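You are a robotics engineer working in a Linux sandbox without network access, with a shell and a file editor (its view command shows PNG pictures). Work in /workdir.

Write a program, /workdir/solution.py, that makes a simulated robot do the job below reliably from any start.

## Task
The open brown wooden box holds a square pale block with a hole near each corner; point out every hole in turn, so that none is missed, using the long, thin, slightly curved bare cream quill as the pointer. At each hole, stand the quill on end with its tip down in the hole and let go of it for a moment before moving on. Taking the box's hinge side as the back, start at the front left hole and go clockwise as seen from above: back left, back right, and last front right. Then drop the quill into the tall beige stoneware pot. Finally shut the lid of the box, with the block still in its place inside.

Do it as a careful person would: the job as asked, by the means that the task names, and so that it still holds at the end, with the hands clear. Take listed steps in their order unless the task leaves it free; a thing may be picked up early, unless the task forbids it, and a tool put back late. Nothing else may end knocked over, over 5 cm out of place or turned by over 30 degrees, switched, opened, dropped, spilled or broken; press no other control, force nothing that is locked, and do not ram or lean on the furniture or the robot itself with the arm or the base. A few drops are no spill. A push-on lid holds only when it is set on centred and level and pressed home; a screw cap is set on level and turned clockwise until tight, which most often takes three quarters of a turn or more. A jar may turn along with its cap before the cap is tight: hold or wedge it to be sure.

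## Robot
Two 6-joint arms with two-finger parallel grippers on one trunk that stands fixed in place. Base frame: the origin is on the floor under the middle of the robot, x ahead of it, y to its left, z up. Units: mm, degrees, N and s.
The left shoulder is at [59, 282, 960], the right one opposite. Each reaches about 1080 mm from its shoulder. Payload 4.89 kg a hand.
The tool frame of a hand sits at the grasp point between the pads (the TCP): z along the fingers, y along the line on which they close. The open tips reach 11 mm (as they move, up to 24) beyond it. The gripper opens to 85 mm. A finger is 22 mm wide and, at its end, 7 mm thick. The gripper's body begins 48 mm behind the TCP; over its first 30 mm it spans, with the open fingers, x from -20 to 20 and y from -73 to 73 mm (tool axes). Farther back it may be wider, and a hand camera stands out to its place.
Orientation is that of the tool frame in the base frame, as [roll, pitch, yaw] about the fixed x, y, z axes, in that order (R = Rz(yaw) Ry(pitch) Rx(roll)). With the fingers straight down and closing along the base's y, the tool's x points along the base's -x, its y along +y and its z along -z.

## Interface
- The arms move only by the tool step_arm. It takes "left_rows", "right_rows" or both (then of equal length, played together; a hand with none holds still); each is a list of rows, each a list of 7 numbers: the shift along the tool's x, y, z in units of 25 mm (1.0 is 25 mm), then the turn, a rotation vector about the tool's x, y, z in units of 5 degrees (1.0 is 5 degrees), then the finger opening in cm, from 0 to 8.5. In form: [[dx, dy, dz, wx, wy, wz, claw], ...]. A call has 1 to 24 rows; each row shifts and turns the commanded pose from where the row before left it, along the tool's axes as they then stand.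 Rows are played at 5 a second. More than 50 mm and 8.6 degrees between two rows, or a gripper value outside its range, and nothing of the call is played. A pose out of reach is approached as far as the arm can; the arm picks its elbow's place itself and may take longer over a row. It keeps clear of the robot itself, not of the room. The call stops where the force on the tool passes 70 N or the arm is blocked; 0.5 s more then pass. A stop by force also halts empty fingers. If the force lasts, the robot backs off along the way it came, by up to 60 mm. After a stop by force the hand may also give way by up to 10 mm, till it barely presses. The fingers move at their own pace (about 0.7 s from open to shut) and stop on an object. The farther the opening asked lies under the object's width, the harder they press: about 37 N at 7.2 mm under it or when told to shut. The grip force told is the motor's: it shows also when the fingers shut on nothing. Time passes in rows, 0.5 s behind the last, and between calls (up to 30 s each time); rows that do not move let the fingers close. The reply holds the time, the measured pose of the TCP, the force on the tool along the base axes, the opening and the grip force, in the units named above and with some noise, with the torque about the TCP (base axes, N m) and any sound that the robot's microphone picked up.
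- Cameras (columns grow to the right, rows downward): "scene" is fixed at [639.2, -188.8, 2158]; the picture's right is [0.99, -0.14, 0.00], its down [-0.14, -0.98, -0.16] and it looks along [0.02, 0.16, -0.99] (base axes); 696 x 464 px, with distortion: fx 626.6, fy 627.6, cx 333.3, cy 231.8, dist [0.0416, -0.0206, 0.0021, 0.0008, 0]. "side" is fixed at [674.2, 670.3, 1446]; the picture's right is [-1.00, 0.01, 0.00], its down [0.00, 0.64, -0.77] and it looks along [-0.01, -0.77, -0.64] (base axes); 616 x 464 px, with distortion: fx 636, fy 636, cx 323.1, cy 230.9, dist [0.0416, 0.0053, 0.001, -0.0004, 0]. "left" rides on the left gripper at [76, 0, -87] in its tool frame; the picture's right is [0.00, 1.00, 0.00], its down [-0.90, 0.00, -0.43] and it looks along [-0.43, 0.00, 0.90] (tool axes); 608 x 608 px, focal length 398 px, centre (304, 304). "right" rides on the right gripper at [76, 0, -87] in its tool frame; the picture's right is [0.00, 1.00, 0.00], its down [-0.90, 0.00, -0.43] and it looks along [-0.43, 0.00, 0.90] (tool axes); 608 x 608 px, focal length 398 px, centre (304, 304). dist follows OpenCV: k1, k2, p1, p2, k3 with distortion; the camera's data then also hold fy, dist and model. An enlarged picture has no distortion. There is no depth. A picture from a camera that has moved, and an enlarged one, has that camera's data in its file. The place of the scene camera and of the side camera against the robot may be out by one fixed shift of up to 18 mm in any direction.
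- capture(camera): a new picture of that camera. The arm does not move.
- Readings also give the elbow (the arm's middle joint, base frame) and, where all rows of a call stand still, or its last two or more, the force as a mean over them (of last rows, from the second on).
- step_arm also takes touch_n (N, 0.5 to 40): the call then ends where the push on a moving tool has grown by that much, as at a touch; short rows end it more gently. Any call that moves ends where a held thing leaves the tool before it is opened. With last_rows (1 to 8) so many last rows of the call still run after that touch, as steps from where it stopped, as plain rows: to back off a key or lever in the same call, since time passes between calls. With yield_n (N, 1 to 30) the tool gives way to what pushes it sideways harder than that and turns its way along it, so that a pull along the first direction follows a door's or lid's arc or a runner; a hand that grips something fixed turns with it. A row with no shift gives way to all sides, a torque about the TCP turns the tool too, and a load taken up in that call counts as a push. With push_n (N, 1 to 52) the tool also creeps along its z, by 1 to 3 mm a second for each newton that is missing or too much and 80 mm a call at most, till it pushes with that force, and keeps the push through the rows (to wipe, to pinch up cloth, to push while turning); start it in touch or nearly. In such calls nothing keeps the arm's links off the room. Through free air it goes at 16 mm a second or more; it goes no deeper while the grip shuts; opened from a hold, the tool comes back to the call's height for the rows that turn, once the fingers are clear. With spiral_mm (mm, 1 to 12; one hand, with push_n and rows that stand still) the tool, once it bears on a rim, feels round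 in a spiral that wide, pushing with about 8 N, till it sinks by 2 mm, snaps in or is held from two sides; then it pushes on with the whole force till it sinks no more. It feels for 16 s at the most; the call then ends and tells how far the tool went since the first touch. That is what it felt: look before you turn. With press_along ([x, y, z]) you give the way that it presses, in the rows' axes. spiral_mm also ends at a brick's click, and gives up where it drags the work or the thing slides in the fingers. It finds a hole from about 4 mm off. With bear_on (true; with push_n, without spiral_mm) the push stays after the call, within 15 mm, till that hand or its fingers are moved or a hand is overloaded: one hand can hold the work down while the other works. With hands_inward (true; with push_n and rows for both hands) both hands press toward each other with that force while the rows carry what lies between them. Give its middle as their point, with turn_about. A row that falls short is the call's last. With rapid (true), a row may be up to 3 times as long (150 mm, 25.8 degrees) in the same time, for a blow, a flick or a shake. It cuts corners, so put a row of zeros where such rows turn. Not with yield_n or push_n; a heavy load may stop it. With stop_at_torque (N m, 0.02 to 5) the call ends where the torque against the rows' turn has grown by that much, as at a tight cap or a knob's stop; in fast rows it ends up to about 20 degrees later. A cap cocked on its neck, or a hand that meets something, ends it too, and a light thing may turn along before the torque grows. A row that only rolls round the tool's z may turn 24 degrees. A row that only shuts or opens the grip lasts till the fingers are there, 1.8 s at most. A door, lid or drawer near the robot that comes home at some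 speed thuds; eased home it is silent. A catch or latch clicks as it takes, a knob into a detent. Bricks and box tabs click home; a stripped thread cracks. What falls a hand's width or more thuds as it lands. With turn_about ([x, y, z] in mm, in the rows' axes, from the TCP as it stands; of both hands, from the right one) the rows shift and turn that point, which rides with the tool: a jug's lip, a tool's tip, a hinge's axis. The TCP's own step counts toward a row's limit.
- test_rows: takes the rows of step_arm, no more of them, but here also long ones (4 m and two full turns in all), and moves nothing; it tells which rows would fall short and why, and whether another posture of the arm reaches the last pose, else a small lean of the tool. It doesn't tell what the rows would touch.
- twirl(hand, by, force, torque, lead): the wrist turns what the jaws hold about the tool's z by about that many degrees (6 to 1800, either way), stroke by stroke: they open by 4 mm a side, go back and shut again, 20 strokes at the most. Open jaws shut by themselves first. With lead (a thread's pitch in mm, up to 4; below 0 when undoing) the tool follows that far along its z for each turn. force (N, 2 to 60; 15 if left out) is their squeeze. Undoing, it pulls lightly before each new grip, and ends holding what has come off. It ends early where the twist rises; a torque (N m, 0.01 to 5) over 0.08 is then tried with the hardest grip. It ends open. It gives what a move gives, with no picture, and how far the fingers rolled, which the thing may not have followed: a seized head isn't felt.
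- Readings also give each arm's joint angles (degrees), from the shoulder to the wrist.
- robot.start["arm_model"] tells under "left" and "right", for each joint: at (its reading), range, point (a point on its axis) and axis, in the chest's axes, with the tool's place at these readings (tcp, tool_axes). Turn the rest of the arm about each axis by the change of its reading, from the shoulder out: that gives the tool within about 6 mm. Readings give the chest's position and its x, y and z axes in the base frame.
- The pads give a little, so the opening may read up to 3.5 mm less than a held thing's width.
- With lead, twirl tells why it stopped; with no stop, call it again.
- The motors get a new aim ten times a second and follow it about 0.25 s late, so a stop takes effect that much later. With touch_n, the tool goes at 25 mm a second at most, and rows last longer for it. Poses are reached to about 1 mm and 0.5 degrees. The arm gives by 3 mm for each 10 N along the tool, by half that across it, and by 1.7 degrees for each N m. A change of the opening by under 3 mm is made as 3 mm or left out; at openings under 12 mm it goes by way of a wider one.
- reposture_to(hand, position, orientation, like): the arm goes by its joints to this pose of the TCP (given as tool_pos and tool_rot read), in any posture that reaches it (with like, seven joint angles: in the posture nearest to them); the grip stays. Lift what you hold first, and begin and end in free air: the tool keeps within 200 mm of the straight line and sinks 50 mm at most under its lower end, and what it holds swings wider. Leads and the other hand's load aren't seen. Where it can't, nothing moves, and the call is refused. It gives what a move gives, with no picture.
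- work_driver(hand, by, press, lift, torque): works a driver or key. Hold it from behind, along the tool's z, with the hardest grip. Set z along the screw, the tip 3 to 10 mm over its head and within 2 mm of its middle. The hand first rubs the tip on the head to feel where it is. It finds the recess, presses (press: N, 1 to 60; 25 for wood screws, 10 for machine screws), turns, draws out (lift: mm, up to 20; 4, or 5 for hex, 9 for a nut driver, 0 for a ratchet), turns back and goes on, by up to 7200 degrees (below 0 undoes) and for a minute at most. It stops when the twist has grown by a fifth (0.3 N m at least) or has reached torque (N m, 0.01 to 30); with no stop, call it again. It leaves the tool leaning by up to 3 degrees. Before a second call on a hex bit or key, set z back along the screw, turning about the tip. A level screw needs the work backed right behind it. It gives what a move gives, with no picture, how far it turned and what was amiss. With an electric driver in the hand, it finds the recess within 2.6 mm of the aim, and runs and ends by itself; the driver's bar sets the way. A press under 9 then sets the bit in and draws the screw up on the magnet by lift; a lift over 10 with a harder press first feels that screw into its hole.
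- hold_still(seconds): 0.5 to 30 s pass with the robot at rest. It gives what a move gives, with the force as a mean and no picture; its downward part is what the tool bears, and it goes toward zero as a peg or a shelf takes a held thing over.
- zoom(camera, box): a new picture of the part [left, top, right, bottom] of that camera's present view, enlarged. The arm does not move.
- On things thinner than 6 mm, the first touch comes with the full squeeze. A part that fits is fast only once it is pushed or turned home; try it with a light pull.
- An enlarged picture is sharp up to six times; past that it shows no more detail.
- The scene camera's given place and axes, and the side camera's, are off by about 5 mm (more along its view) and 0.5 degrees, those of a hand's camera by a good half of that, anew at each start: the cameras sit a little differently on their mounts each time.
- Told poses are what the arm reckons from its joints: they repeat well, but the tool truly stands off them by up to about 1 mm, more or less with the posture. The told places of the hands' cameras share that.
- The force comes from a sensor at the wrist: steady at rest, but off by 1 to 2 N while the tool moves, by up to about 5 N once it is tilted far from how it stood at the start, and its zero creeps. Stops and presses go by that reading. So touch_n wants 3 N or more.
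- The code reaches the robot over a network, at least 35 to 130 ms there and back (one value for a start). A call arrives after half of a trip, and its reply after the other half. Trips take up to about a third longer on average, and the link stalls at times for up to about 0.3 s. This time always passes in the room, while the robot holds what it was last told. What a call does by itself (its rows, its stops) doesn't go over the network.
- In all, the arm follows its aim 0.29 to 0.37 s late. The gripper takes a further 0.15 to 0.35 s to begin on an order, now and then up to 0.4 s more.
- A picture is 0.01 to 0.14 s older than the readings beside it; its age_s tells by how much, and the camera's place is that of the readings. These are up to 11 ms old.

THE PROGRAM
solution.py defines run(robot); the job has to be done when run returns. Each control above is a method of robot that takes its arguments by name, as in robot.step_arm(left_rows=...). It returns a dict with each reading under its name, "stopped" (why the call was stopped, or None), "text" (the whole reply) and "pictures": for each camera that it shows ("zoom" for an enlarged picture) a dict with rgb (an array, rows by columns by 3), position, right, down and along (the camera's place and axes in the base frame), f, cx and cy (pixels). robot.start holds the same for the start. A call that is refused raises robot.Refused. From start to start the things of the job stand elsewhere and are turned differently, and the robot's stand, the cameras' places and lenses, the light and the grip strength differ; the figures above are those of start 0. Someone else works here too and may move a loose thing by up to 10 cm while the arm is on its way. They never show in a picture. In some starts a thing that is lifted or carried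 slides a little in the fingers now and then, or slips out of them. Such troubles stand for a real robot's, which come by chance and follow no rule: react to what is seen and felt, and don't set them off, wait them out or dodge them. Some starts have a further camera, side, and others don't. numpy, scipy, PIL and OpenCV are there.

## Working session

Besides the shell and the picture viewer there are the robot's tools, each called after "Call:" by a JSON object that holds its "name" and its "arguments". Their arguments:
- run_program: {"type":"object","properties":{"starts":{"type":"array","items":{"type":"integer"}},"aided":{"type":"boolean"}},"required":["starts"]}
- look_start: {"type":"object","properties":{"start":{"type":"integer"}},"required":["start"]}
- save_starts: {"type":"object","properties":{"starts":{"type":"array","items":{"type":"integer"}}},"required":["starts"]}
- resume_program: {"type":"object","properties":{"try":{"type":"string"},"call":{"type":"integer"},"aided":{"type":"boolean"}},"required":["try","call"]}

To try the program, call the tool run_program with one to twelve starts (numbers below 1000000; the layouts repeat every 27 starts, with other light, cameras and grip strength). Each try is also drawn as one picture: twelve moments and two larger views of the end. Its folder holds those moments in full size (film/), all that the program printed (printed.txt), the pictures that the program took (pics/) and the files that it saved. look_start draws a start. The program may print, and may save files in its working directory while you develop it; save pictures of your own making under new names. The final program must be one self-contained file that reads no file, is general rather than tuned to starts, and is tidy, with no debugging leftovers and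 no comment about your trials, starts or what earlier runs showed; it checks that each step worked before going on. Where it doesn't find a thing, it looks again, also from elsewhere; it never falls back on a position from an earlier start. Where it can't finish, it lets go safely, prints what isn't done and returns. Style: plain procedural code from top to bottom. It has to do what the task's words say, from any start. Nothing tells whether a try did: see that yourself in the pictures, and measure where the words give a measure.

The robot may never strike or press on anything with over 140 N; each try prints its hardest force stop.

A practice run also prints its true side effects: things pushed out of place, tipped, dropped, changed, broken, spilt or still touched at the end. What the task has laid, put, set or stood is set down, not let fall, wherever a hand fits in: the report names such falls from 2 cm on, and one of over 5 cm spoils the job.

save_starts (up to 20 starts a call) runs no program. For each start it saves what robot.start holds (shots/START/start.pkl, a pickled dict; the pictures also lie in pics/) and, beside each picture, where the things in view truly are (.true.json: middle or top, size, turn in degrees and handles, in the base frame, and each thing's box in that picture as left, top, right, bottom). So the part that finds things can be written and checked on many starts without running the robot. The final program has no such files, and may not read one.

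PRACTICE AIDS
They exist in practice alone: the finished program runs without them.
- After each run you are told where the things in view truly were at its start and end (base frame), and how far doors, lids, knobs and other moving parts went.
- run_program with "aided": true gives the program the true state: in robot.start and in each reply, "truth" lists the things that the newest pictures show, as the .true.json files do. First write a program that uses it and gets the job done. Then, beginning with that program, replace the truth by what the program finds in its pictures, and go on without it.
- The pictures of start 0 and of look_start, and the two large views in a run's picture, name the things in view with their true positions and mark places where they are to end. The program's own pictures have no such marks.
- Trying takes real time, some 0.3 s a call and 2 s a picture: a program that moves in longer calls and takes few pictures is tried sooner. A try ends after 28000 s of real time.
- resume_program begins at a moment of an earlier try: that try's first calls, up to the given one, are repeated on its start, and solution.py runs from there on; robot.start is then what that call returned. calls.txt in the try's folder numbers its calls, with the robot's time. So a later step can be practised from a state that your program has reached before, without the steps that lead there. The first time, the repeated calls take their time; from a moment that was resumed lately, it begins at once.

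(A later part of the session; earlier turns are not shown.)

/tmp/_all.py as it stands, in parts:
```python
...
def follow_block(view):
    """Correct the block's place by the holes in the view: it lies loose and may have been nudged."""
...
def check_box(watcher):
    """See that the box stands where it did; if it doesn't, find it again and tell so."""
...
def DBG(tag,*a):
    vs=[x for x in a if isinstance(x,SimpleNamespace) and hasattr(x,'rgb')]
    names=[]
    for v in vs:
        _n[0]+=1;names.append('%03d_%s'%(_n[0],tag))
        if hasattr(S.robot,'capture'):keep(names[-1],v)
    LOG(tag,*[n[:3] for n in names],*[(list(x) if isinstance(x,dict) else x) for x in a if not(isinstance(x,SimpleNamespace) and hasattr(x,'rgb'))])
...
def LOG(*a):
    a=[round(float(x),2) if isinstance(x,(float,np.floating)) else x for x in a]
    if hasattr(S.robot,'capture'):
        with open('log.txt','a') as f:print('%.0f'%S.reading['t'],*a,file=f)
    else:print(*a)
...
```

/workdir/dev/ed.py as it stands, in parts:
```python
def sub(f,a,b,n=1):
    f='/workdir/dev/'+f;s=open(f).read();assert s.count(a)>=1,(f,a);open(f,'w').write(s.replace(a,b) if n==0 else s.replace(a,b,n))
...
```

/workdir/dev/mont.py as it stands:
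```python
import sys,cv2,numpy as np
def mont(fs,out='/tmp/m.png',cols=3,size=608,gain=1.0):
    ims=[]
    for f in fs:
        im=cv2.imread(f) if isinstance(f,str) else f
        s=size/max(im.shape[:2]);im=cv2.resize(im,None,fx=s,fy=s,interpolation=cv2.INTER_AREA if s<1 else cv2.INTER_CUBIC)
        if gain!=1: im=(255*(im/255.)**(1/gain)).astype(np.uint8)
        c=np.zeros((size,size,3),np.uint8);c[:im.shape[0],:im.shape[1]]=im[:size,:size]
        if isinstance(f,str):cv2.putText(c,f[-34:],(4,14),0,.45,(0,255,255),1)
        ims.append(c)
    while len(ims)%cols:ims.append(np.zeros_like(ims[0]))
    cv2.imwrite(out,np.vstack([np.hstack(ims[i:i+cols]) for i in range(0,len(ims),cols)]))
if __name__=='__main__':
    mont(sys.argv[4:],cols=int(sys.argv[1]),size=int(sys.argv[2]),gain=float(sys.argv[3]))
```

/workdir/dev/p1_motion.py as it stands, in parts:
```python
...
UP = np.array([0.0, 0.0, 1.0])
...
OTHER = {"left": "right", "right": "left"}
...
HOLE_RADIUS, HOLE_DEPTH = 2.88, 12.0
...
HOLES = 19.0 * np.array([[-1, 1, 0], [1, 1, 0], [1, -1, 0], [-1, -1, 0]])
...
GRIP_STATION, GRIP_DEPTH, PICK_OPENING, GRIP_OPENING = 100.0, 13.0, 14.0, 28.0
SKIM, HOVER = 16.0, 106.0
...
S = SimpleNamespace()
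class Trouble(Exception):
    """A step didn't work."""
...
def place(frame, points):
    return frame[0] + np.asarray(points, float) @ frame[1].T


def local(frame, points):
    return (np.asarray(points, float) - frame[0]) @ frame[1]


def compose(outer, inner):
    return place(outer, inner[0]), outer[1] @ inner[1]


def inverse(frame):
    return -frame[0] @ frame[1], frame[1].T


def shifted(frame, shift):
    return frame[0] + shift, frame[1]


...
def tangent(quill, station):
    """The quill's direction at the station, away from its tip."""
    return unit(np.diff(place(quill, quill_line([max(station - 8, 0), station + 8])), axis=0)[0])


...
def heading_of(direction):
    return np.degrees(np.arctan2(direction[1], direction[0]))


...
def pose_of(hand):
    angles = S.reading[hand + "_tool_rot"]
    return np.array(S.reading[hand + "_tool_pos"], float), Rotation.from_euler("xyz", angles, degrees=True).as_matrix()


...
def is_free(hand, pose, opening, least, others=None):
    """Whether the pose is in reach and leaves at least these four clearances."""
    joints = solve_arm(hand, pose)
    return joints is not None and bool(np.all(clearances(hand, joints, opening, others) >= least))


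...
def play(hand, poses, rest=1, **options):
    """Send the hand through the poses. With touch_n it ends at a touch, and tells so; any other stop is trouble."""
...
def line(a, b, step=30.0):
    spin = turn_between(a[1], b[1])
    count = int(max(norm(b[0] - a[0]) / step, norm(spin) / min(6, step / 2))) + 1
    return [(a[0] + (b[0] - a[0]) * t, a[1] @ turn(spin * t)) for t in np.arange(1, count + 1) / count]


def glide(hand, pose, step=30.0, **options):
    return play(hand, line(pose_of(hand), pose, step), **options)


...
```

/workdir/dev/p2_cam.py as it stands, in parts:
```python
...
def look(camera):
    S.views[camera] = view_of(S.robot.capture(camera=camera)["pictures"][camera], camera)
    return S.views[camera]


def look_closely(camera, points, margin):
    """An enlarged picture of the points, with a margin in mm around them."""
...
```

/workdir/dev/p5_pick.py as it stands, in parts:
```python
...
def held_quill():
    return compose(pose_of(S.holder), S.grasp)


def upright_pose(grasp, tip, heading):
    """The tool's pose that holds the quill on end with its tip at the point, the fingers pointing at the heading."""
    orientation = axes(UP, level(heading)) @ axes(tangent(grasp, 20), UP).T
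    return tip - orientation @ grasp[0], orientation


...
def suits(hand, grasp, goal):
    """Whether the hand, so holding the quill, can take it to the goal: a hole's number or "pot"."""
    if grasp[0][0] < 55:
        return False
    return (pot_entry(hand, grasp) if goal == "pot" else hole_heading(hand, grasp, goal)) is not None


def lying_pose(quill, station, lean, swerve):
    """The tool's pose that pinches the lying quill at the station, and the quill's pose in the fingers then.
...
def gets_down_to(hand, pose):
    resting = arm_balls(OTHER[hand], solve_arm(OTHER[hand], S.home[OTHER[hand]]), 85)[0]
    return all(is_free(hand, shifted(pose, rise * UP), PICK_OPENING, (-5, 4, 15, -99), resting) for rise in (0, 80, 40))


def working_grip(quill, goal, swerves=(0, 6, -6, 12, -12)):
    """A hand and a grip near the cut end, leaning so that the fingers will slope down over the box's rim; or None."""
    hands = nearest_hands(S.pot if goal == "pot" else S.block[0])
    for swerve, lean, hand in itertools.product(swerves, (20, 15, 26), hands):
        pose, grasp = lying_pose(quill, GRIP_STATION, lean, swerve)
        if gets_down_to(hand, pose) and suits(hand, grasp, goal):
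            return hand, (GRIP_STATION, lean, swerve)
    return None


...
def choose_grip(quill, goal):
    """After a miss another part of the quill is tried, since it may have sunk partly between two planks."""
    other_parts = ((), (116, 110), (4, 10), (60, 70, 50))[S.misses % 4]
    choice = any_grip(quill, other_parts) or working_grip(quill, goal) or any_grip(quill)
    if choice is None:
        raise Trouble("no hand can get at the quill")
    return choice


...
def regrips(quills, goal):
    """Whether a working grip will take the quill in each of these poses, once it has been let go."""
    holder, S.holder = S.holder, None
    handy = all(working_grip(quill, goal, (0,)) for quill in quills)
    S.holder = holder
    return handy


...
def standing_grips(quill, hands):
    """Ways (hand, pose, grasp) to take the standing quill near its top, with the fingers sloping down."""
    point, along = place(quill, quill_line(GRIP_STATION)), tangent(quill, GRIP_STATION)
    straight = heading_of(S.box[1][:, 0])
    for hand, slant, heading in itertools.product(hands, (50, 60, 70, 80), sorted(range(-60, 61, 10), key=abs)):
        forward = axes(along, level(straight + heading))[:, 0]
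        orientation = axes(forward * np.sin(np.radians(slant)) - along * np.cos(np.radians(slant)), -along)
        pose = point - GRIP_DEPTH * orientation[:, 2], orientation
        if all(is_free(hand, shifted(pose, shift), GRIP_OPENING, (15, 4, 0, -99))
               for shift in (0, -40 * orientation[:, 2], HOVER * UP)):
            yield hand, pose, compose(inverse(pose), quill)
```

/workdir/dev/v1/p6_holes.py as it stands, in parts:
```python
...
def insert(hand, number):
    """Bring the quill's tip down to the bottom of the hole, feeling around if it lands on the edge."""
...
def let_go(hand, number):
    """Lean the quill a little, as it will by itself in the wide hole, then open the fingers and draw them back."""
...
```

```bash
cd /workdir; cat dev/p6_holes.py dev/p7_end.py; cat dev/dbg.py dev/mk.sh dev/sum.sh dev/final.py dev/stub.py; cat /tmp/x.py
```

```text
# ---------------------------------------------------------------- pointing out the holes

def both_views(hand, points, margin):
    """The points as the working hand and the watching one see them; the block's place is corrected on the way."""
    own = look_closely(hand, points, margin)
    watch = look_closely(OTHER[hand], np.vstack([points, place(S.block, 1.2 * HOLES)]), margin)
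    if not follow_block(watch):
        check_box(OTHER[hand])
    return own, watch


def slide_grasp(distance):
    """Take the quill to sit this much farther back in the fingers."""
    S.grasp = shifted(S.grasp, distance * S.grasp[1][:, 0])


def measure_grasp(hand, spread, with_tip):
    """See with both cameras how the quill sits in the fingers.

    Its tip shows only above the box, and it counts as slid lengthwise only as far as both cameras agree.
    """
    tool, guess = pose_of(hand), held_quill()
    stations = np.arange(QUILL_LENGTH)
    station = stations[norm(place(S.grasp, quill_line(stations)) - [0, 0, GRIP_DEPTH + 5]).argmin()]
    pinched = place(tool, place(S.grasp, quill_line(station)) * [1, 0, 1])
    known = ties(station, pinched, [6, 2, 6], tool[1]) + [(station, pinched, guess[1][:, 0], 1.0)]
    views = both_views(hand, place(guess, quill_line([0, station])), 8 + spread[0])
    quill, traces = measure_quill(views, guess, spread, known, False)
    DBG('grasp', *views, 'moved', compose(inverse(tool), quill)[0] - S.grasp[0], 'pinch', local(tool, place(quill, quill_line(station))), [(float(t.seen), float(t.open)) for t in traces])
    if any(t.seen < min(30, 0.5 * t.open) for t in traces):
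        raise Trouble("the quill isn't seen in the fingers")
    S.grasp = compose(inverse(tool), quill)
    if with_tip:
        tips = [trace(view, quill, (1, 1, 1, 20)).ends.get(0.0, quill[0]) for view in views]
        slide_grasp(np.median([0, *local(quill, tips)[:, 0]]))
        LOG('tips', local(quill, tips)[:, 0])


def tip_in_box():
    return bool(np.all(np.abs(local(S.box, held_quill()[0])[:2]) < BOX_HALF))


def lift_out(hand):
    """If the quill's tip is in the box, raise it above the rim."""
    rise = S.block[0][2] + HOVER - held_quill()[0][2]
    if rise > 5 and tip_in_box():
        glide(hand, raised(hand, pose_of(hand), rise), step=15)


def insert(hand, number):
    """Bring the quill's tip down to the bottom of the hole, feeling around if it lands on the edge."""
    def over(height, aside=0.0):
        return upright_pose(S.grasp, place(S.block, HOLES[number] + S.bias[hand] + aside + height * UP), heading)

    def sound(aside):
        """Lower the tip till it touches; tells how far under the block's top it then seems to be."""
        glide(hand, over(SKIM - 2, aside), step=2)
        glide(hand, over(-HOLE_DEPTH - 7, aside), step=1.4, rest=0, touch_n=3.5)
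        say(hand, 'in', number, '%g,%g' % tuple(aside[:2]), held_quill()[0] - place(S.block, HOLES[number]))
        return S.block[0][2] - held_quill()[0][2]

    def back_up():
        glide(hand, shifted(pose_of(hand), (S.block[0][2] + SKIM - held_quill()[0][2]) * UP), step=4)

    heading = hole_heading(hand, S.grasp, number)
    way = line(pose_of(hand), over(SKIM), 8)
    clear = tip_in_box() and all(is_free(hand, pose, S.opening[hand], (15, 1, 0, -99)) for pose in way)
    from_above = S.doubtful or not clear
    S.doubtful, length_known, asides = True, True, ASIDES
    for _ in range(10):
        if from_above:
            lift_out(hand)
            travel(hand, over(HOVER))
            check_box(OTHER[hand])
            measure_grasp(hand, (25, 4, 8, 0), True)
            way = line(pose_of(hand), over(HOVER), 8) + line(over(HOVER), over(55), 15) + line(over(55), over(SKIM), 8)
        play(hand, way, rest=2)
        measure_grasp(hand, (10, 2, 4, 0), False)
        if not length_known:
            slide_grasp(sound(HOLES[number] * [0, -0.5, 0]))
            back_up()
        depth = sound(asides[0])
        if abs(depth - HOLE_DEPTH) < 4:
            S.bias[hand], S.doubtful = np.clip(S.bias[hand] + asides[0] / 2, -2, 2), False
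            return
        on_edge = abs(depth) < 2.5
        slide_grasp(min(depth, 0))
        back_up()
        way, asides = [], asides[int(on_edge):]
        length_known = on_edge and len(asides) != 4
        from_above = not length_known
        if len(asides) == 0:
            break
    raise Trouble("the tip doesn't go into the hole")


def let_go(hand, number):
    """Lean the quill a little, as it will by itself in the wide hole, then open the fingers and draw them back."""
    hole, tool = place(S.block, HOLES[number]), pose_of(hand)
    lean, pivot = turn(6 * unit(np.cross(tool[1][:, 2], UP))), hole - 7 * UP
    play(hand, line(tool, (pivot + lean @ (tool[0] - pivot) + UP, lean @ tool[1]), 3))
    S.holder, S.standing, S.hole, S.worker = None, held_quill(), number, hand
    set_fingers(hand, GRIP_OPENING + 8)
    tool = pose_of(hand)
    glide(hand, shifted(tool, -45 * unit(tool[1][:, 2] - 0.3 * UP)), step=10, rest=8)


def measure_standing(hand):
    """See with both cameras how the quill stands in its hole."""
    views = both_views(hand, place(seated(S.hole)[0], quill_line([10, QUILL_LENGTH])), 30)
    hole, (guess, known) = place(S.block, HOLES[S.hole]), seated(S.hole)
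    guess = guess[0], axes(UP, S.standing[1][:, 1])[:, [2, 0, 1]]
    quill, traces = measure_quill(views, guess, (3, 6, 30, 4), known)
    DBG('stand', *views, quill[0] - hole, quill[1][:, 0], [(float(t.seen), float(t.open), list(t.ends)) for t in traces])
    astray = norm(place(quill, quill_line(HOLE_DEPTH)) - hole) > 4 or quill[1][2, 0] < 0.92
    if astray or any(t.seen < min(30, 0.5 * t.open) for t in traces):
        S.standing, S.lost = None, hole
        raise Trouble("the quill doesn't stand in the hole")
    S.standing, S.unsure = quill, False


def draw_out(goal):
    """Take the standing quill, with a hand that can bring it to the goal, and lift it out of the box."""
    grips = list(standing_grips(S.standing, (S.worker, OTHER[S.worker])))
    if not grips:
        rescue(S.standing, goal)
        return
    hand, pose, _ = next((grip for grip in grips if suits(grip[0], grip[2], goal)), grips[0])
    set_fingers(hand, GRIP_OPENING)
    travel(hand, shifted(pose, -40 * pose[1][:, 2]))
    if hand != S.worker or S.unsure:
        S.worker, before = hand, S.standing
        post_watcher(OTHER[hand])
        measure_standing(hand)
        pose = shifted(pose, place(S.standing, quill_line(GRIP_STATION)) - place(before, quill_line(GRIP_STATION)))
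    S.unsure = True
    glide(hand, pose, step=8, rest=2)
    pinch(hand, compose(inverse(pose), S.standing), -45 * pose[1][:, 2])
    out = shifted(pose, 22 * tangent(held_quill(), 10))
    upright = upright_pose(S.grasp, place(S.block, HOLES[S.hole]) + SKIM * UP, heading_of(pose[1][:, 2]))
    play(hand, line(pose_of(hand), out, 3) + line(out, upright, 6))


def pick_up(goal):
    """Find the quill and take it, however it lies or stands."""
    quill, S.doubtful = find_quill(), True
    gaps = norm(place(S.block, HOLES) - place(quill, quill_line(HOLE_DEPTH)))
    if gaps.min() < 6 and quill[1][2, 0] > 0.95:
        S.standing, S.hole, S.unsure = quill, gaps.argmin(), True
        draw_out(goal)
    elif quill_balls(quill)[:, 2].max() < S.table + 10 and any_grip(quill):
        pick_lying(quill, goal)
    else:
        rescue(quill, goal)


def fetch(goal):
    """Get the quill into a hand that can take it to the goal; tells which hand."""
    if S.standing is not None:
        draw_out(goal)
    for _ in range(4):
        if S.holder is None:
            pick_up(goal)
        if S.holder is not None:
            if suits(S.holder, S.grasp, goal):
                return S.holder
            lay_down(goal)
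    raise Trouble("no grip on the quill will do")


def point_out(number):
    hand = fetch(number)
    insert(hand, number)
    let_go(hand, number)
    measure_standing(hand)


# ---------------------------------------------------------------- the pot

def check_pot(hand):
    """See where the pot stands while this hand holds the quill over it; tells whether it is still where it was."""
    before, pose = S.pot, pot_watching_pose(OTHER[hand])
    if pose is not None:
        set_fingers(OTHER[hand], 85)
        travel(OTHER[hand], pose)
    if not (pose is not None and follow_pot(look(OTHER[hand])) or follow_pot(look(hand))) or norm(S.pot - before) > 20:
        lay_down("pot")
        find_pot()
        raise Trouble("the pot wasn't where it had been")
    return norm(S.pot - before) < 6


def leans_in_pot(view):
    """How long a piece of the quill the view shows running from the pot's floor up to its wall."""
    tip, seen = S.pot - (POT_HEIGHT - 10) * UP, []
    for x, y in compass(14):
        aside = np.array([x, y, 0]) * (POT_MOUTH - 2)
        quill = tip, axes(S.pot + aside - tip, aside)[:, [2, 0, 1]]
        seen.append(trace(view, quill, (14, 4, 8, 0), False).seen)
    DBG('inpot', view, np.array(seen))
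    return max(seen)


def seen_in_pot():
    hands = sorted(HANDS, key=lambda hand: norm(pose_of(hand)[0] - S.pot))
    for hand, offset in itertools.product(hands, ((-25, 0), (0, 25))):
        pose = viewing_pose(hand, S.pot + [*offset, 240], S.pot)
        if pose is not None:
            set_fingers(hand, 85)
            travel(hand, pose)
            if leans_in_pot(look_closely(hand, S.pot, 50)) > 70:
                return True
    return False


def drop_in_pot():
    """Lower the quill into the pot as far as the hand allows, and let it go."""
    if S.lost is not None and norm((S.lost - S.pot)[:2]) < 100 and seen_in_pot():
        return
    hand = fetch("pot")
    lift_out(hand)
    for _ in range(3):
        entry = pot_entry(hand, S.grasp)
        if entry is None:
            raise Trouble("the hand can't get at the pot")
        heading, tip = entry
        travel(hand, upright_pose(S.grasp, S.pot + 35 * UP, heading))
        if check_pot(hand):
            break
    tip[:2] = S.pot[:2]
    above, inside = upright_pose(S.grasp, S.pot + 25 * UP, heading), upright_pose(S.grasp, tip, heading)
    glide(hand, above, step=10)
    glide(hand, inside, step=5, touch_n=3.5)
    say(hand, 'pot', held_quill()[0] - tip, tip)
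    if held_quill()[0][2] > tip[2] + 40:
        glide(hand, above, step=10)
        lay_down(None)
        raise Trouble("the quill doesn't go into the pot")
    S.holder, S.lost = None, tip
    set_fingers(hand, PICK_OPENING)
    play(hand, [], rest=3)
    glide(hand, shifted(pose_of(hand), 50 * UP - 20 * pose_of(hand)[1][:, 2]), step=10)
    if not seen_in_pot():
        raise Trouble("the quill isn't seen in the pot")


# ---------------------------------------------------------------- the lid

def knob_pose(angle, lean, gap=0.0):
    """The tool's pose with the knob between the finger tips. The hand turns with the lid as far as the bench allows."""
    orientation = S.box[1] @ turn([0, 180 - min(90 - angle + lean, 70), 0])
    return place(lid_frame(angle), KNOB + [0, 0, gap + 0.15 * abs(lean)]) - 14 * orientation[:, 2], orientation


def behind_lid(lean):
    """The poses just above the lid's edge and beside its knob, both well behind its face."""
    beside = knob_pose(S.lid, lean, 8)
    return shifted(beside, -36 * lid_frame(S.lid)[1][:, 0]), beside


def lid_is_shut(hand):
    """Whether both cameras see the lid's knob where it is with the lid down."""
    knob = place(lid_frame(0), KNOB)
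    post_watcher(hand)
    post_watcher(OTHER[hand])
    around, votes = np.indices((29, 29, 41)).transpose(1, 2, 3, 0).reshape(29 * 29, 41, 3) - [14, 14, 10], []
    for view in (look(hand), look(OTHER[hand])):
        shade, reach = np.log(smoothed(view, knob, 2.0)[..., 1] + 6), 11 * view.focal[0] / norm(knob - view.told[0])
        brighter = shade - np.max([moved(shade, u * reach) for u in compass(10)], 0)
        votes.append(np.nan_to_num(sample(brighter, project(view, knob + around)), nan=-1).ravel())
        DBG('knobview', view)
    best = np.sum(votes, 0).argmax()
    DBG('knobseen', around.reshape(-1, 3)[best], np.array(votes)[:, best])
    return np.min(votes, 0)[best] > 0.2 and around.reshape(-1, 3)[best, 2] < 6


def shut_lid():
    """Take the lid by its knob and lead it down."""
    hands = nearest_hands(S.box[0])
    if S.lid < 45:
        if lid_is_shut(hands[0]):
            return
        if measure_box([look(hand) for hand in HANDS], range(48, 106, 3))[1] < 0.5:
            S.lid = 0.0
            raise Trouble("the lid is seen neither shut nor open")
    check_box(hands[1])
    if norm(local(S.box, S.block[0])[:2]) > 25:
        raise Trouble("the block isn't in its place")
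    if S.lid > LID_UPRIGHT + 4:
        swing_lid(LID_UPRIGHT)
    choices = [(hand, lean) for hand in hands for lean in range(-4, 25, 2)
               if all(solve_arm(hand, shifted(pose, 6 * S.box[1][:, 0])) is not None for pose in behind_lid(lean))]
    if not choices:
        raise Trouble("no hand can get at the lid's knob")
    hand, lean = choices[0]
    set_fingers(hand, 30)
    travel(hand, behind_lid(lean)[0])
    post_watcher(OTHER[hand])
    if measure_box([look(hand), look(OTHER[hand])], S.lid + np.arange(-12, 13, 3))[1] < 0.5:
        raise Trouble("the lid isn't where it was")
    above, beside = behind_lid(lean)
    glide(hand, above, step=8)
    if glide(hand, beside, step=3, touch_n=4):
        glide(hand, above, step=8)
        raise Trouble("the fingers touch the lid's edge")
    start = S.lid - 2
    glide(hand, knob_pose(start, lean), step=3, rest=2)
    set_fingers(hand, 9)
    say(hand, 'knob', lean)
    try:
        if not 10 < S.reading[hand + "_gripper_width"] < 14:
            raise Trouble("the fingers missed the knob")
        S.lid = 0.0
        play(hand, [knob_pose(angle, lean) for angle in np.arange(start - 3, 12, -3)])
        say(hand, 'low')
        play(hand, [knob_pose(angle, lean) for angle in np.arange(12, -4, -1)], rest=0, touch_n=5)
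        say(hand, 'down', pose_of(hand)[0] - knob_pose(0, lean)[0])
    finally:
        set_fingers(hand, 30)
        glide(hand, shifted(pose_of(hand), 45 * unit(0.8 * UP - pose_of(hand)[1][:, 2])), step=10)
    if not lid_is_shut(hand):
        raise Trouble("the lid isn't seen to be shut")


# ---------------------------------------------------------------- the job

def take_stock():
    """After a mishap: find out whether the quill is still in the fingers."""
    hand, S.holder = S.holder, None
    if hand is not None:
        play(hand, [], rest=3)
        if holds(hand):
            S.holder = hand
        else:
            S.lost = place(compose(pose_of(hand), S.grasp), [60, 0, 0])
            glide(hand, raised(hand, pose_of(hand), 40), step=15)
            set_fingers(hand, PICK_OPENING)


def attempt(step, *arguments):
    """Try the step till it works, or till the same trouble keeps coming back."""
    troubles = []
    while True:
        try:
            if troubles:
                take_stock()
            return step(*arguments)
        except Trouble as trouble:
            print("Trouble:", trouble)
            TROUBLE(step.__name__, trouble)
            troubles.append(str(trouble))
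            if len(troubles) == 14 or str(trouble) not in (SLIPPED, MISSED) and troubles.count(str(trouble)) == 3:
                raise


def put_away():
    if S.holder is not None:
        lift_out(S.holder)
        lay_down(None)


def withdraw():
    """Lay down the quill if it is still held, and take both hands back."""
    for step in [(put_away,)] + [(travel, hand, S.home[hand]) for hand in HANDS]:
        try:
            attempt(*step)
        except Exception as trouble:
            print("The hands couldn't be cleared (%s)." % trouble)


def run(robot):
    begin(robot)
    steps = [("finding the box", find_box), ("finding the pot", find_pot)]
    steps += [("pointing out the %s hole" % name, point_out, number) for number, name in enumerate(HOLE_NAMES)]
    steps += [("dropping the quill into the pot", drop_in_pot), ("shutting the lid", shut_lid)]
    try:
        while steps:
            attempt(*steps[0][1:])
            DBG('done', steps[0][0], S.reading['t'])
            steps.pop(0)
        print("Done.")
    except Exception as trouble:
        print("Not done (%s): %s." % (trouble, ", ".join(step[0] for step in steps)))
    withdraw()


# ---- development helpers
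import pickle
np.set_printoptions(precision=2,suppress=True,linewidth=200)
def keep(name,v):
    cv2.imwrite(name+'.png',v.rgb[:,:,::-1]);pickle.dump(dict(view=vars(v),reading={k:x for k,x in S.reading.items() if k not in('pictures','arm_model','text')},mount=S.mount,opening=S.opening),open(name+'.pkl','wb'));return v
def truth(r,name):
    for x in r.get('truth',[]):
        if x['name']==name:return x
def qtruth(cams=('left','right','side','scene')):
    for c in cams:
        t=truth(S.robot.capture(camera=c),'curved long quill')
        if t:return t
def qframe(t):
    R=turn([0,0,t['yaw']]);R=R@turn([0,0,180])@turn([0,0,0]);x=-R[:,0];R=turn([0,0,t['yaw']])@turn([180,0,0])
    return np.array(t['centre'])-R@[60,1.5,0],R
def aided_world(r):
    h=np.array(truth(r,'first jig hole')['top'])+[19,-19,0]
    S.box=(np.array([h[0],h[1],760.]),np.eye(3));S.block=(np.array([h[0],h[1],783.]),np.eye(3))
    S.pot=np.array([*truth(r,'stoneware feather pot')['centre'][:2],885.])
def say(h,*a):
    r=S.reading;LOG(*a,'|',h,'F',r[h+'_force'],'w',r[h+'_gripper_width'],r[h+'_grasp_force'])
def tool(az,th,roll=0): return turn([0,0,az])@turn([0,180-th,0])@turn([0,0,roll])
_n=[0]
def DBG(tag,*a):
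    vs=[x for x in a if isinstance(x,SimpleNamespace) and hasattr(x,'rgb')]
    names=[]
    for v in vs:
        _n[0]+=1;names.append('%03d_%s'%(_n[0],tag))
        if hasattr(S.robot,'capture'):keep(names[-1],v)
    LOG(tag,*[n[:3] for n in names],*[(list(x) if isinstance(x,dict) else x) for x in a if not(isinstance(x,SimpleNamespace) and hasattr(x,'rgb'))])
def keep(name,v):
    st={k:x for k,x in vars(S).items() if k not in('robot','reading','views','sightings','arms')}
    cv2.imwrite(name+'.png',v.rgb[:,:,::-1]);pickle.dump(dict(view=vars(v),reading={k:x for k,x in S.reading.items() if k not in('pictures','arm_model','text')},state=st),open(name+'.pkl','wb'));return v
def overlay(v,Q=None,tr=None):
    im=(255*(v.rgb[:,:,::-1]/255.)**.7).astype(np.uint8).copy()
    if Q is not None:
        s=np.arange(0,121,4.);P=place(Q,quill_line(s));n=unit(np.cross(Q[1][:,0],P-lens_frame(v)[0]))*np.interp(s,QUILL_X,QUILL_RADIUS)[:,None]
        for u in project(v,np.vstack([P+n,P-n])):cv2.circle(im,tuple(np.round(u*8).astype(int).clip(-9999,9999)),7,(255,255,0),-1,cv2.LINE_AA,3)
    if tr is not None:
        for m in tr.marks:cv2.circle(im,tuple(np.round(project(v,m[1])*8).astype(int)),8 if 0<m[0]<120 else 20,(0,0,255),-1,cv2.LINE_AA,3)
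    return im
RAW=[]

def LOG(*a):
    a=[round(float(x),2) if isinstance(x,(float,np.floating)) else x for x in a]
    if hasattr(S.robot,'capture'):
        with open('log.txt','a') as f:print('%.0f'%S.reading['t'],*a,file=f)
    else:print(*a)
def TROUBLE(step,t):
    LOG('TROUBLE',step,t)
    if hasattr(S.robot,'capture'):
        for c in S.views:
            if c!='scene':DBG('trouble',view_of(S.robot.capture(camera=c)['pictures'][c],c))
        q=qtruth();LOG('TRUTH',q and (q['centre'],q['yaw'],q['tilt']))
#!/bin/bash
cd /workdir; cat dev/p[0-9]_*.py dev/dbg.py "$@" > solution.py; python3 -c "import ast;ast.parse(open('solution.py').read())"
#!/bin/bash
# usage: sum.sh runprefix [pattern]
P=${2:-'in|TROUBLE|TRUTH|LOST|STOP|fgrip|reached|laid|noblock|knob|down'}
for d in $(ls -d /workdir/runs/$1_start* | sort -V); do echo "== ${d##*/} $(tail -1 $d/printed.txt | cut -c1-80)"; grep -E "^[0-9]+ ($P) " $d/log.txt | sed 's/| left F/|L/;s/| right F/|R/' | python3 -c "
import sys,re
o=[]
for l in sys.stdin:
    l=l.strip();m=re.match(r'(\d+) in (\d) (\S+) \[\s*\S+\s+\S+\s+([-\d.]+)',l)
    if m:o.append(f'h{m[2]}'+('' if m[3] in('0','0,0') else '('+m[3]+')')+f':{float(m[4]):.0f}')
    else:o.append('\n   '+re.sub(r' +',' ',l)[:${3:-130}]+'\n  ')
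print('  ',re.sub(r'\n\s*\n','\n',' '.join(o)).rstrip())"; done
import glob,re,ast,sys
src=''.join(open(f).read() for f in sorted(glob.glob('/workdir/dev/p[0-9]_*.py')))
out=[l for l in src.split('\n') if not re.match(r'\s*(DBG|LOG|say|TROUBLE)\(|\s*RAW\.',l)]
src='\n'.join(out).rstrip('\n')+'\n'
ast.parse(src);assert not re.search(r'\b(DBG|LOG|say|TROUBLE|RAW|truth)\b',src)
open(sys.argv[1] if len(sys.argv)>1 else '/workdir/solution.py','w').write(src)
print(len(src.split('\n')),'lines; longest',max(map(len,src.split('\n'))))
"""python3 dev/stub.py START [state.pkl] > stub: defines resume(robot) that rebuilds S for a resumed try"""
import sys,pickle,base64,zlib
from types import SimpleNamespace
d=pickle.load(open(f'/workdir/shots/{sys.argv[1]}/start.pkl','rb'))
base={k:d[k] for k in('arm_model','chest position')}
st=pickle.load(open(sys.argv[2],'rb'))['state'] if len(sys.argv)>2 else {}
blob=base64.b64encode(zlib.compress(pickle.dumps((base,st)))).decode()
print(f'''
def resume(robot):
    import base64,zlib
    base,st=pickle.loads(zlib.decompress(base64.b64decode("{blob}")))
    r=robot.hold_still(seconds=0.5)
    pics={{c:robot.capture(camera=c)['pictures'][c] for c in HANDS}}
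    begin(SimpleNamespace(start={{**r,**base,'pictures':pics}}))
    S.robot=robot
    vars(S).update(st)
    S.opening={{h:float(round(r[h+'_gripper_width'])) if r[h+'_gripper_width']<84 else 85.0 for h in HANDS}}
''')
def run(robot):
    resume(robot)
    steps = [("pointing out the %s hole" % name, point_out, number) for number, name in enumerate(HOLE_NAMES)]
    steps += [("dropping the quill into the pot", drop_in_pot), ("shutting the lid", shut_lid)]
    while steps:
        attempt(*steps[0][1:])
        DBG('done', steps[0][0], S.reading['t'])
        steps.pop(0)
    print("Done.")
    withdraw()
```

```bash
cd /workdir; ls runs | tail -12; cat runs/038_start*/log.txt | cut -c1-220 | tail -50; cat runs/038_start*/printed.txt | tail
```

```text
031_start50023
031_start50024
031_start50025
031_start50026
031_start50027
032_start50020
032_start50023
033_start0
035_start50020
036_start50020
037_start50023
038_start50023
396 lying 026 [774.25 303.41 761.65] 60.86 116.0 116.0 [120.0, 0.0]
404 pinched | left F [-1.7, 0.0, 2.9] w 3.2 37.0
416 grasp 027 028 moved [ 0.43 -0.95 -1.51] pinch [-2.2   1.3  23.53] [(80.0, 81.5), (77.5, 104.0)]
416 tips [-0.05  1.23]
420 grasp 029 030 moved [-0.32 -0.13  1.23] pinch [-2.41  0.96 24.38] [(34.0, 56.5), (93.5, 100.5)]
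426 in 0 0,0 [ 0.15  0.35 -6.61] | left F [3.7, 3.0, 1.2] w 2.8 36.6
432 grasp 031 032 moved [ 0.56 -0.13 -1.32] pinch [-2.21  0.92 24.08] [(79.0, 81.0), (81.5, 105.0)]
432 tips [-5.5  -6.21]
436 grasp 033 034 moved [-0.29 -0.65  0.77] pinch [-2.6   1.28 24.01] [(44.0, 63.5), (86.5, 100.0)]
442 in 0 -0,-9.5 [-0.51 -9.09 -0.35] | left F [3.5, 3.1, 1.1] w 2.8 36.3
451 in 0 0,0 [  0.44   0.48 -11.97] | left F [4.1, 3.0, 1.1] w 2.8 36.0
458 stand 035 036 [  2.95   0.69 -12.24] [-0.26 -0.13  0.96] [(40.5, 56.5, []), (105.5, 105.5, [120.0])]
458 done pointing out the front left hole 458.2
468 pinched | left F [3.2, 2.5, 0.2] w 3.6 37.8
474 noblock 037
483 over 038
492 over 039
498 over 040
502 over 041
508 TROUBLE point_out the box has been moved
508 trouble 042
508 trouble 043
508 TRUTH ([839.0, 220.0, 841.0], -67.0, 92)
513 noblock 044
522 over 045
530 over 046
535 over 047
539 over 048
539 TROUBLE point_out the block with the holes isn't found
539 trouble 049
539 trouble 050
539 TRUTH ([855.0, 216.0, 931.0], -47.0, 95)
547 noblock 051
555 over 052
563 over 053
568 over 054
572 over 055
572 TROUBLE point_out the block with the holes isn't found
572 trouble 056
572 trouble 057
572 TRUTH ([855.0, 216.0, 931.0], -47.0, 95)
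580 noblock 058
589 over 059
598 over 060
604 over 061
608 over 062
608 TROUBLE point_out the block with the holes isn't found
608 trouble 063
608 trouble 064
608 TRUTH ([856.0, 216.0, 931.0], -47.0, 94)
    ~~~~~~^^^^^^^^^^^^^^
  File "solution.py", line 1563, in insert
    check_box(OTHER[hand])
    ~~~~~~~~~^^^^^^^^^^^^^
  File "solution.py", line 790, in check_box
    before, (middle, spin) = S.block, find_block()
                                      ~~~~~~~~~~^^
  File "solution.py", line 745, in find_block
    raise Trouble("the block with the holes isn't found")
<run_path>.Trouble: the block with the holes isn't found
```

```bash
cd /workdir; d=runs/038_start50023; ls $d | head -40; python3 dev/mont.py 2 600 1.0 $d/035_stand.png $d/036_stand.png $d/037_noblock.png $d/042_trouble.png; grep -h "stand " runs/0[23]*_start*/log.txt | python3 -c "
import sys,re,numpy as np
z=[]
for l in sys.stdin:
    m=re.findall(r'\[([^\[\]()]*)\]',l)
    try:
        v=[float(x) for x in m[1].split()]
        z.append(np.degrees(np.arcsin(np.hypot(v[0],v[1]))))
    except Exception as e: pass
z=np.array(z);print(len(z),np.percentile(z,[0,5,25,50,75,95,99,100]))"
```

```text
001_search.pkl
001_search.png
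002_search.pkl
002_search.png
003_search.pkl
003_search.png
004_search.pkl
004_search.png
005_box.pkl
005_box.png
006_box.pkl
006_box.png
007_lying.pkl
007_lying.png
008_lying.pkl
008_lying.png
009_lying.pkl
009_lying.png
010_lying.pkl
010_lying.png
011_over.pkl
011_over.png
012_ident.pkl
012_ident.png
013_lying.pkl
013_lying.png
014_lying.pkl
014_lying.png
015_trouble.pkl
015_trouble.png
016_trouble.pkl
016_trouble.png
017_over.pkl
017_over.png
018_ident.pkl
018_ident.png
019_lying.pkl
019_lying.png
020_lying.pkl
020_lying.png
181 [ 0.8103117  12.23349765 12.92096638 13.30986477 13.7506721  17.0224042
 17.68257109 17.81479595]
```

View /tmp/m.png

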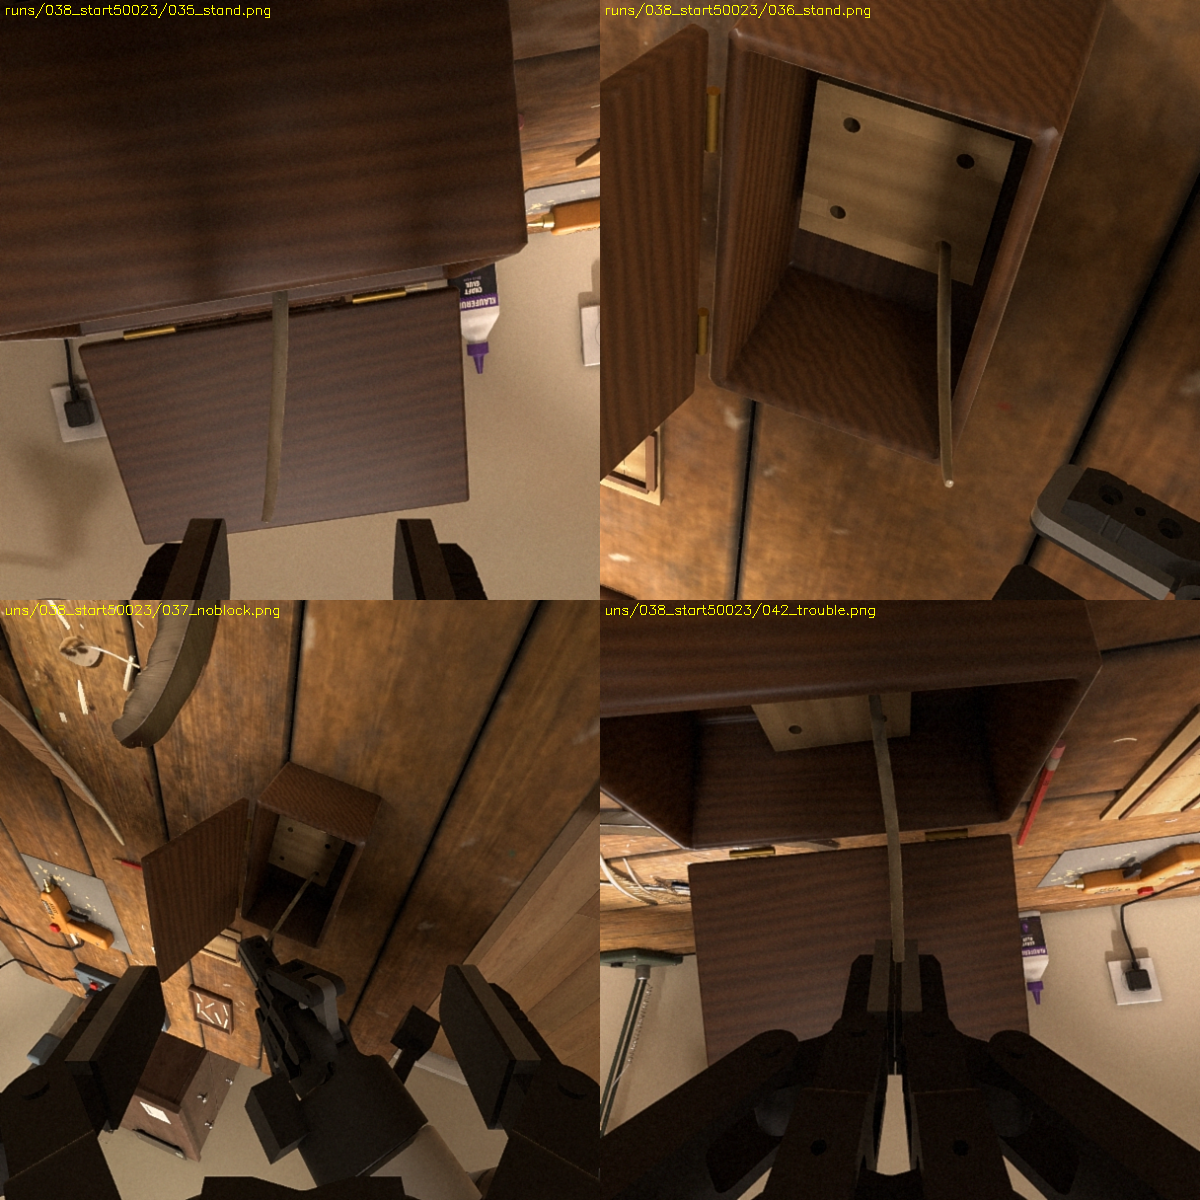

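```bash
cd /workdir; cat dev/ed.py; cat > /tmp/e1.py <<'EOF'
import sys; sys.path.insert(0,'dev')
from ed import *
f='dev/p5_pick.py'
sub(f,'''def working_grip(quill, goal, swerves=(0, 6, -6, 12, -12)):''','''def working_grip(quill, goal):''')
sub(f,'''    for swerve, lean, hand in itertools.product(swerves, (20, 15, 26), hands):
        pose, grasp = lying_pose(quill, GRIP_STATION, lean, swerve)
        if gets_down_to(hand, pose) and suits(hand, grasp, goal):
            return hand, (GRIP_STATION, lean, swerve)
''','''    for lean, hand in itertools.product((20, 15, 26), hands):
        pose, grasp = lying_pose(quill, GRIP_STATION, lean, 0)
        if gets_down_to(hand, pose) and suits(hand, grasp, goal):
            return hand, (GRIP_STATION, lean, 0)
''')
sub(f,'working_grip(quill, goal, (0,))','working_grip(quill, goal)')
sub(f,'''        if all(is_free(hand, shifted(pose, shift), GRIP_OPENING, (15, 4, 0, -99))
               for shift in (0, -40 * orientation[:, 2], HOVER * UP)):
            yield hand, pose, compose(inverse(pose), quill)''','''        grasp = compose(inverse(pose), quill)
        upright = upright_pose(grasp, quill[0], heading_of(orientation[:, 2]))
        way = [shifted(pose, -40 * orientation[:, 2]), pose, upright, shifted(upright, HOVER * UP)]
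        if all(is_free(hand, step, GRIP_OPENING, (15, 4, 0, -99)) for step in way):
            yield hand, pose, grasp''')
f='dev/p6_holes.py'
sub(f,'''    """Take the standing quill, with a hand that can bring it to the goal, and lift it out of the box."""''','''    """Take the standing quill, with a hand that can bring it to the goal, and lift it out of its hole.

    It is set upright first: aslant, it can wedge itself in the hole and take the block along.
    """''')
sub(f,'''    out = shifted(pose, 22 * tangent(held_quill(), 10))
    upright = upright_pose(S.grasp, place(S.block, HOLES[S.hole]) + SKIM * UP, heading_of(pose[1][:, 2]))
    play(hand, line(pose_of(hand), out, 3) + line(out, upright, 6))
''','''    hole, heading = place(S.block, HOLES[S.hole]), heading_of(pose[1][:, 2])
    inside, outside = (upright_pose(S.grasp, hole + height * UP, heading) for height in (2 - HOLE_DEPTH, SKIM))
    play(hand, line(pose_of(hand), inside, 4) + [inside] + line(inside, outside, 3), rest=2)
    before = S.block
    if follow_block(look_closely(OTHER[hand], place(S.block, HOLES), 22)):
        LOG('drawn', local(before, S.block[0]), heading_of(S.block[1][:, 0]) - heading_of(before[1][:, 0]))
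        return
    DBG('lifted', look(OTHER[hand]))
    if glide(hand, inside, step=1.5, touch_n=3.5) and held_quill()[0][2] > hole[2] - HOLE_DEPTH / 2:
        glide(hand, outside, step=3)
        check_box(OTHER[hand])
        return
    let_go(hand, S.hole)
    raise Trouble("the block isn't seen to stay down as the quill is lifted")
''')
EOF
python3 /tmp/e1.py; grep -n "sight_holes\|follow_block" dev/p*.py | head -20; ls runs/031_start50023/pics | sed -n '215,250p' | tr '\n' ' '; cat runs/031_start50023/printed.txt
```

```text
def sub(f,a,b,n=1):
    f='/workdir/dev/'+f;s=open(f).read();assert s.count(a)>=1,(f,a);open(f,'w').write(s.replace(a,b) if n==0 else s.replace(a,b,n))
def cut(f,a,b,new):
    f='/workdir/dev/'+f;s=open(f).read();i=s.index(a);j=s.index(b,i+1) if b else len(s);open(f,'w').write(s[:i]+new+s[j:])
dev/p3_block.py:40:def sight_holes(view, doubt):
dev/p3_block.py:78:def follow_block(view):
dev/p3_block.py:80:    found = sight_holes(view, 8)
dev/p3_block.py:154:    found = sight_holes(view, 18)
dev/p3_block.py:180:            found = len(sight_holes(look_closely(view.camera, place(block, HOLES), 15), 6)) >= 3
dev/p3_block.py:226:    if follow_block(look_closely(watcher, place(S.block, HOLES), 22)):
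dev/p5_pick.py:129:            follow_block(views[-1])
dev/p6_holes.py:9:    if not follow_block(watch):
Trouble: the quill isn't seen in the pot
Trouble: the quill isn't found
Done.Traceback (most recent call last):
  File "/tmp/e1.py", line 4, in <module>
    sub(f,'''def working_grip(quill, goal, swerves=(0, 6, -6, 12, -12)):''','''def working_grip(quill, goal):''')
    ~~~^^^^^^^^^^^^^^^^^^^^^^^^^^^^^^^^^^^^^^^^^^^^^^^^^^^^^^^^^^^^^^^^^^^^^^^^^^^^^^^^^^^^^^^^^^^^^^^^^^^^^^^^^^
  File "/workdir/dev/ed.py", line 2, in sub
    f='/workdir/dev/'+f;s=open(f).read();assert s.count(a)>=1,(f,a);open(f,'w').write(s.replace(a,b) if n==0 else s.replace(a,b,n))
                          ~~~~^^^
FileNotFoundError: [Errno 2] No such file or directory: '/workdir/dev/dev/p5_pick.py'
```

```bash
cd /workdir; cat dev/off.py; grep -h " inpot " runs/*/log.txt | wc -l; for d in runs/*/; do [ -f $d/log.txt ] && grep " inpot " $d/log.txt | python3 -c "
import sys,re
o=[]
for l in sys.stdin:
    m=re.search(r'\[(.*)\]',l)
    if m:o.append(max(map(float,m[1].split())))
if o:print('${d#runs/}',o,end='; ')"; done
```

```text
import sys;sys.path.insert(0,"/workdir/dev")
import glob,os,json
_src=''.join(open(f).read() for f in sorted(glob.glob('/workdir/dev/p[0-9]_*.py')))+open('/workdir/dev/dbg.py').read()
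open('/tmp/_all.py','w').write(_src)
exec(compile(_src,'/tmp/_all.py','exec'))
def load_start(s):
    d=pickle.load(open(f'/workdir/shots/{s}/start.pkl','rb'))
    T={}
    for f in glob.glob(f'/workdir/shots/{s}/pics/*.true.json'):
        for t in json.load(open(f))['things']: T[t['name']]=t
    d['truth']=list(T.values());begin(SimpleNamespace(start=d));return d
def load(f):
    d=pickle.load(open(f+'.pkl','rb'))
    if 'view' not in d: return view_of(d,'left')
    S.reading=d['reading'];vars(S).update(d.get('state',{}));return SimpleNamespace(**d['view'])
from mont import mont
55
017_start10/ [115.5]; 017_start15/ [107.0]; 017_start17/ [115.5]; 017_start3/ [68.0, 108.0]; 017_start5/ [115.5]; 017_start8/ [114.5]; 025_start0/ [114.5]; 025_start15/ [115.5]; 025_start5/ [109.0]; 025_start6/ [106.0]; 025_start7/ [99.0]; 026_start1091/ [114.0]; 026_start1094/ [112.0]; 026_start1096/ [113.0]; 026_start1098/ [109.0]; 026_start1099/ [92.5]; 026_start1101/ [115.5]; 026_start1102/ [60.5, 62.0, 113.5]; 026_start1103/ [115.5]; 026_start1104/ [112.0]; 027_start1092/ [115.5]; 027_start1093/ [115.5]; 027_start1097/ [93.0]; 027_start1100/ [113.0]; 027_start1103/ [115.5]; 027_start1105/ [115.5]; 027_start1106/ [97.0]; 027_start1107/ [115.5]; 027_start1108/ [115.5]; 027_start1109/ [98.5]; 027_start1110/ [69.5, 115.5]; 029_start1095/ [115.5]; 029_start1111/ [82.5]; 029_start1112/ [115.5]; 029_start1113/ [88.5]; 029_start1114/ [105.0]; 029_start1115/ [111.5]; 029_start1116/ [109.5]; 029_start1117/ [94.5]; 029_start2018/ [109.0]; 029_start2020/ [84.0]; 029_start2022/ [115.5]; 029_start2024/ [114.0]; 
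```

```bash
cd /workdir; sed -i "s#f='dev/#f='#" /tmp/e1.py; python3 /tmp/e1.py; ls runs/031_start50023/ runs/031_start50023/pics | head -20; ls runs/031_start50023/pics | wc -l; grep -n "zoom" runs/031_start50023/calls.txt | tail -22 | cut -c1-150; ls runs/*/*inpot.png | wc -l
```

```text
runs/031_start50023/:
calls.txt
film
film.png
pics
printed.txt
solution.py

runs/031_start50023/pics:
000_left.json
000_left.png
000_right.json
000_right.png
000_scene.json
000_scene.png
000_side.json
000_side.png
002_left.json
002_left.png
004_zoom.json
210
192:192 382.4 s zoom
193:193 382.6 s zoom
198:198 396.8 s zoom
201:201 404.3 s zoom
203:203 408.7 s zoom
205:205 413.6 s zoom
210:210 426.9 s zoom
211:211 427.1 s zoom
212:212 427.3 s zoom
215:215 433.6 s zoom
216:216 433.8 s zoom
217:217 434.0 s zoom
220:220 439.7 s zoom
221:221 439.9 s zoom
222:222 440.1 s zoom
223:223 440.3 s zoom
228:228 450.8 s zoom
229:229 451.0 s zoom
233:233 460.4 s zoom
234:234 460.7 s zoom
236:236 465.5 s zoom
239:239 474.7 s zoom
55
```

```bash
cd /workdir; sed -n '135,175p' runs/031_start50023/calls.txt | cut -c1-60 | tr '\n' ';'; python3 dev/mont.py 4 300 1.3 runs/017_start3/*inpot.png runs/026_start1102/*inpot.png runs/027_start1110/*inpot.png runs/029_start1111/*inpot.png runs/029_start2020/*inpot.png runs/029_start1113/*inpot.png runs/029_start2024/*inpot.png runs/026_start1099/*inpot.png
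```

```text
135 260.1 s step_arm;136 264.9 s step_arm;137 266.9 s step_arm;138 269.1 s step_arm;139 272.4 s step_arm;140 272.5 s zoom;141 272.7 s zoom;142 275.0 s step_arm;143 276.6 s step_arm;144 279.0 s step_arm;145 281.1 s step_arm;146 282.7 s step_arm;147 286.2 s step_arm;148 288.4 s step_arm;149 288.5 s zoom;150 288.7 s zoom;151 290.3 s step_arm;152 295.3 s step_arm;153 297.3 s step_arm;154 299.5 s step_arm;155 302.9 s step_arm;156 302.9 s zoom;157 303.1 s zoom;158 305.4 s step_arm;159 307.0 s step_arm;160 309.4 s step_arm;161 311.5 s step_arm;162 313.1 s step_arm;163 316.6 s step_arm;164 319.0 s step_arm;165 324.6 s step_arm;166 329.0 s step_arm;167 332.8 s step_arm;168 332.9 s capture;169 334.2 s step_arm;170 339.6 s step_arm;171 341.6 s step_arm;172 343.0 s step_arm;173 345.3 s step_arm;174 349.3 s step_arm;175 349.4 s zoom;
```

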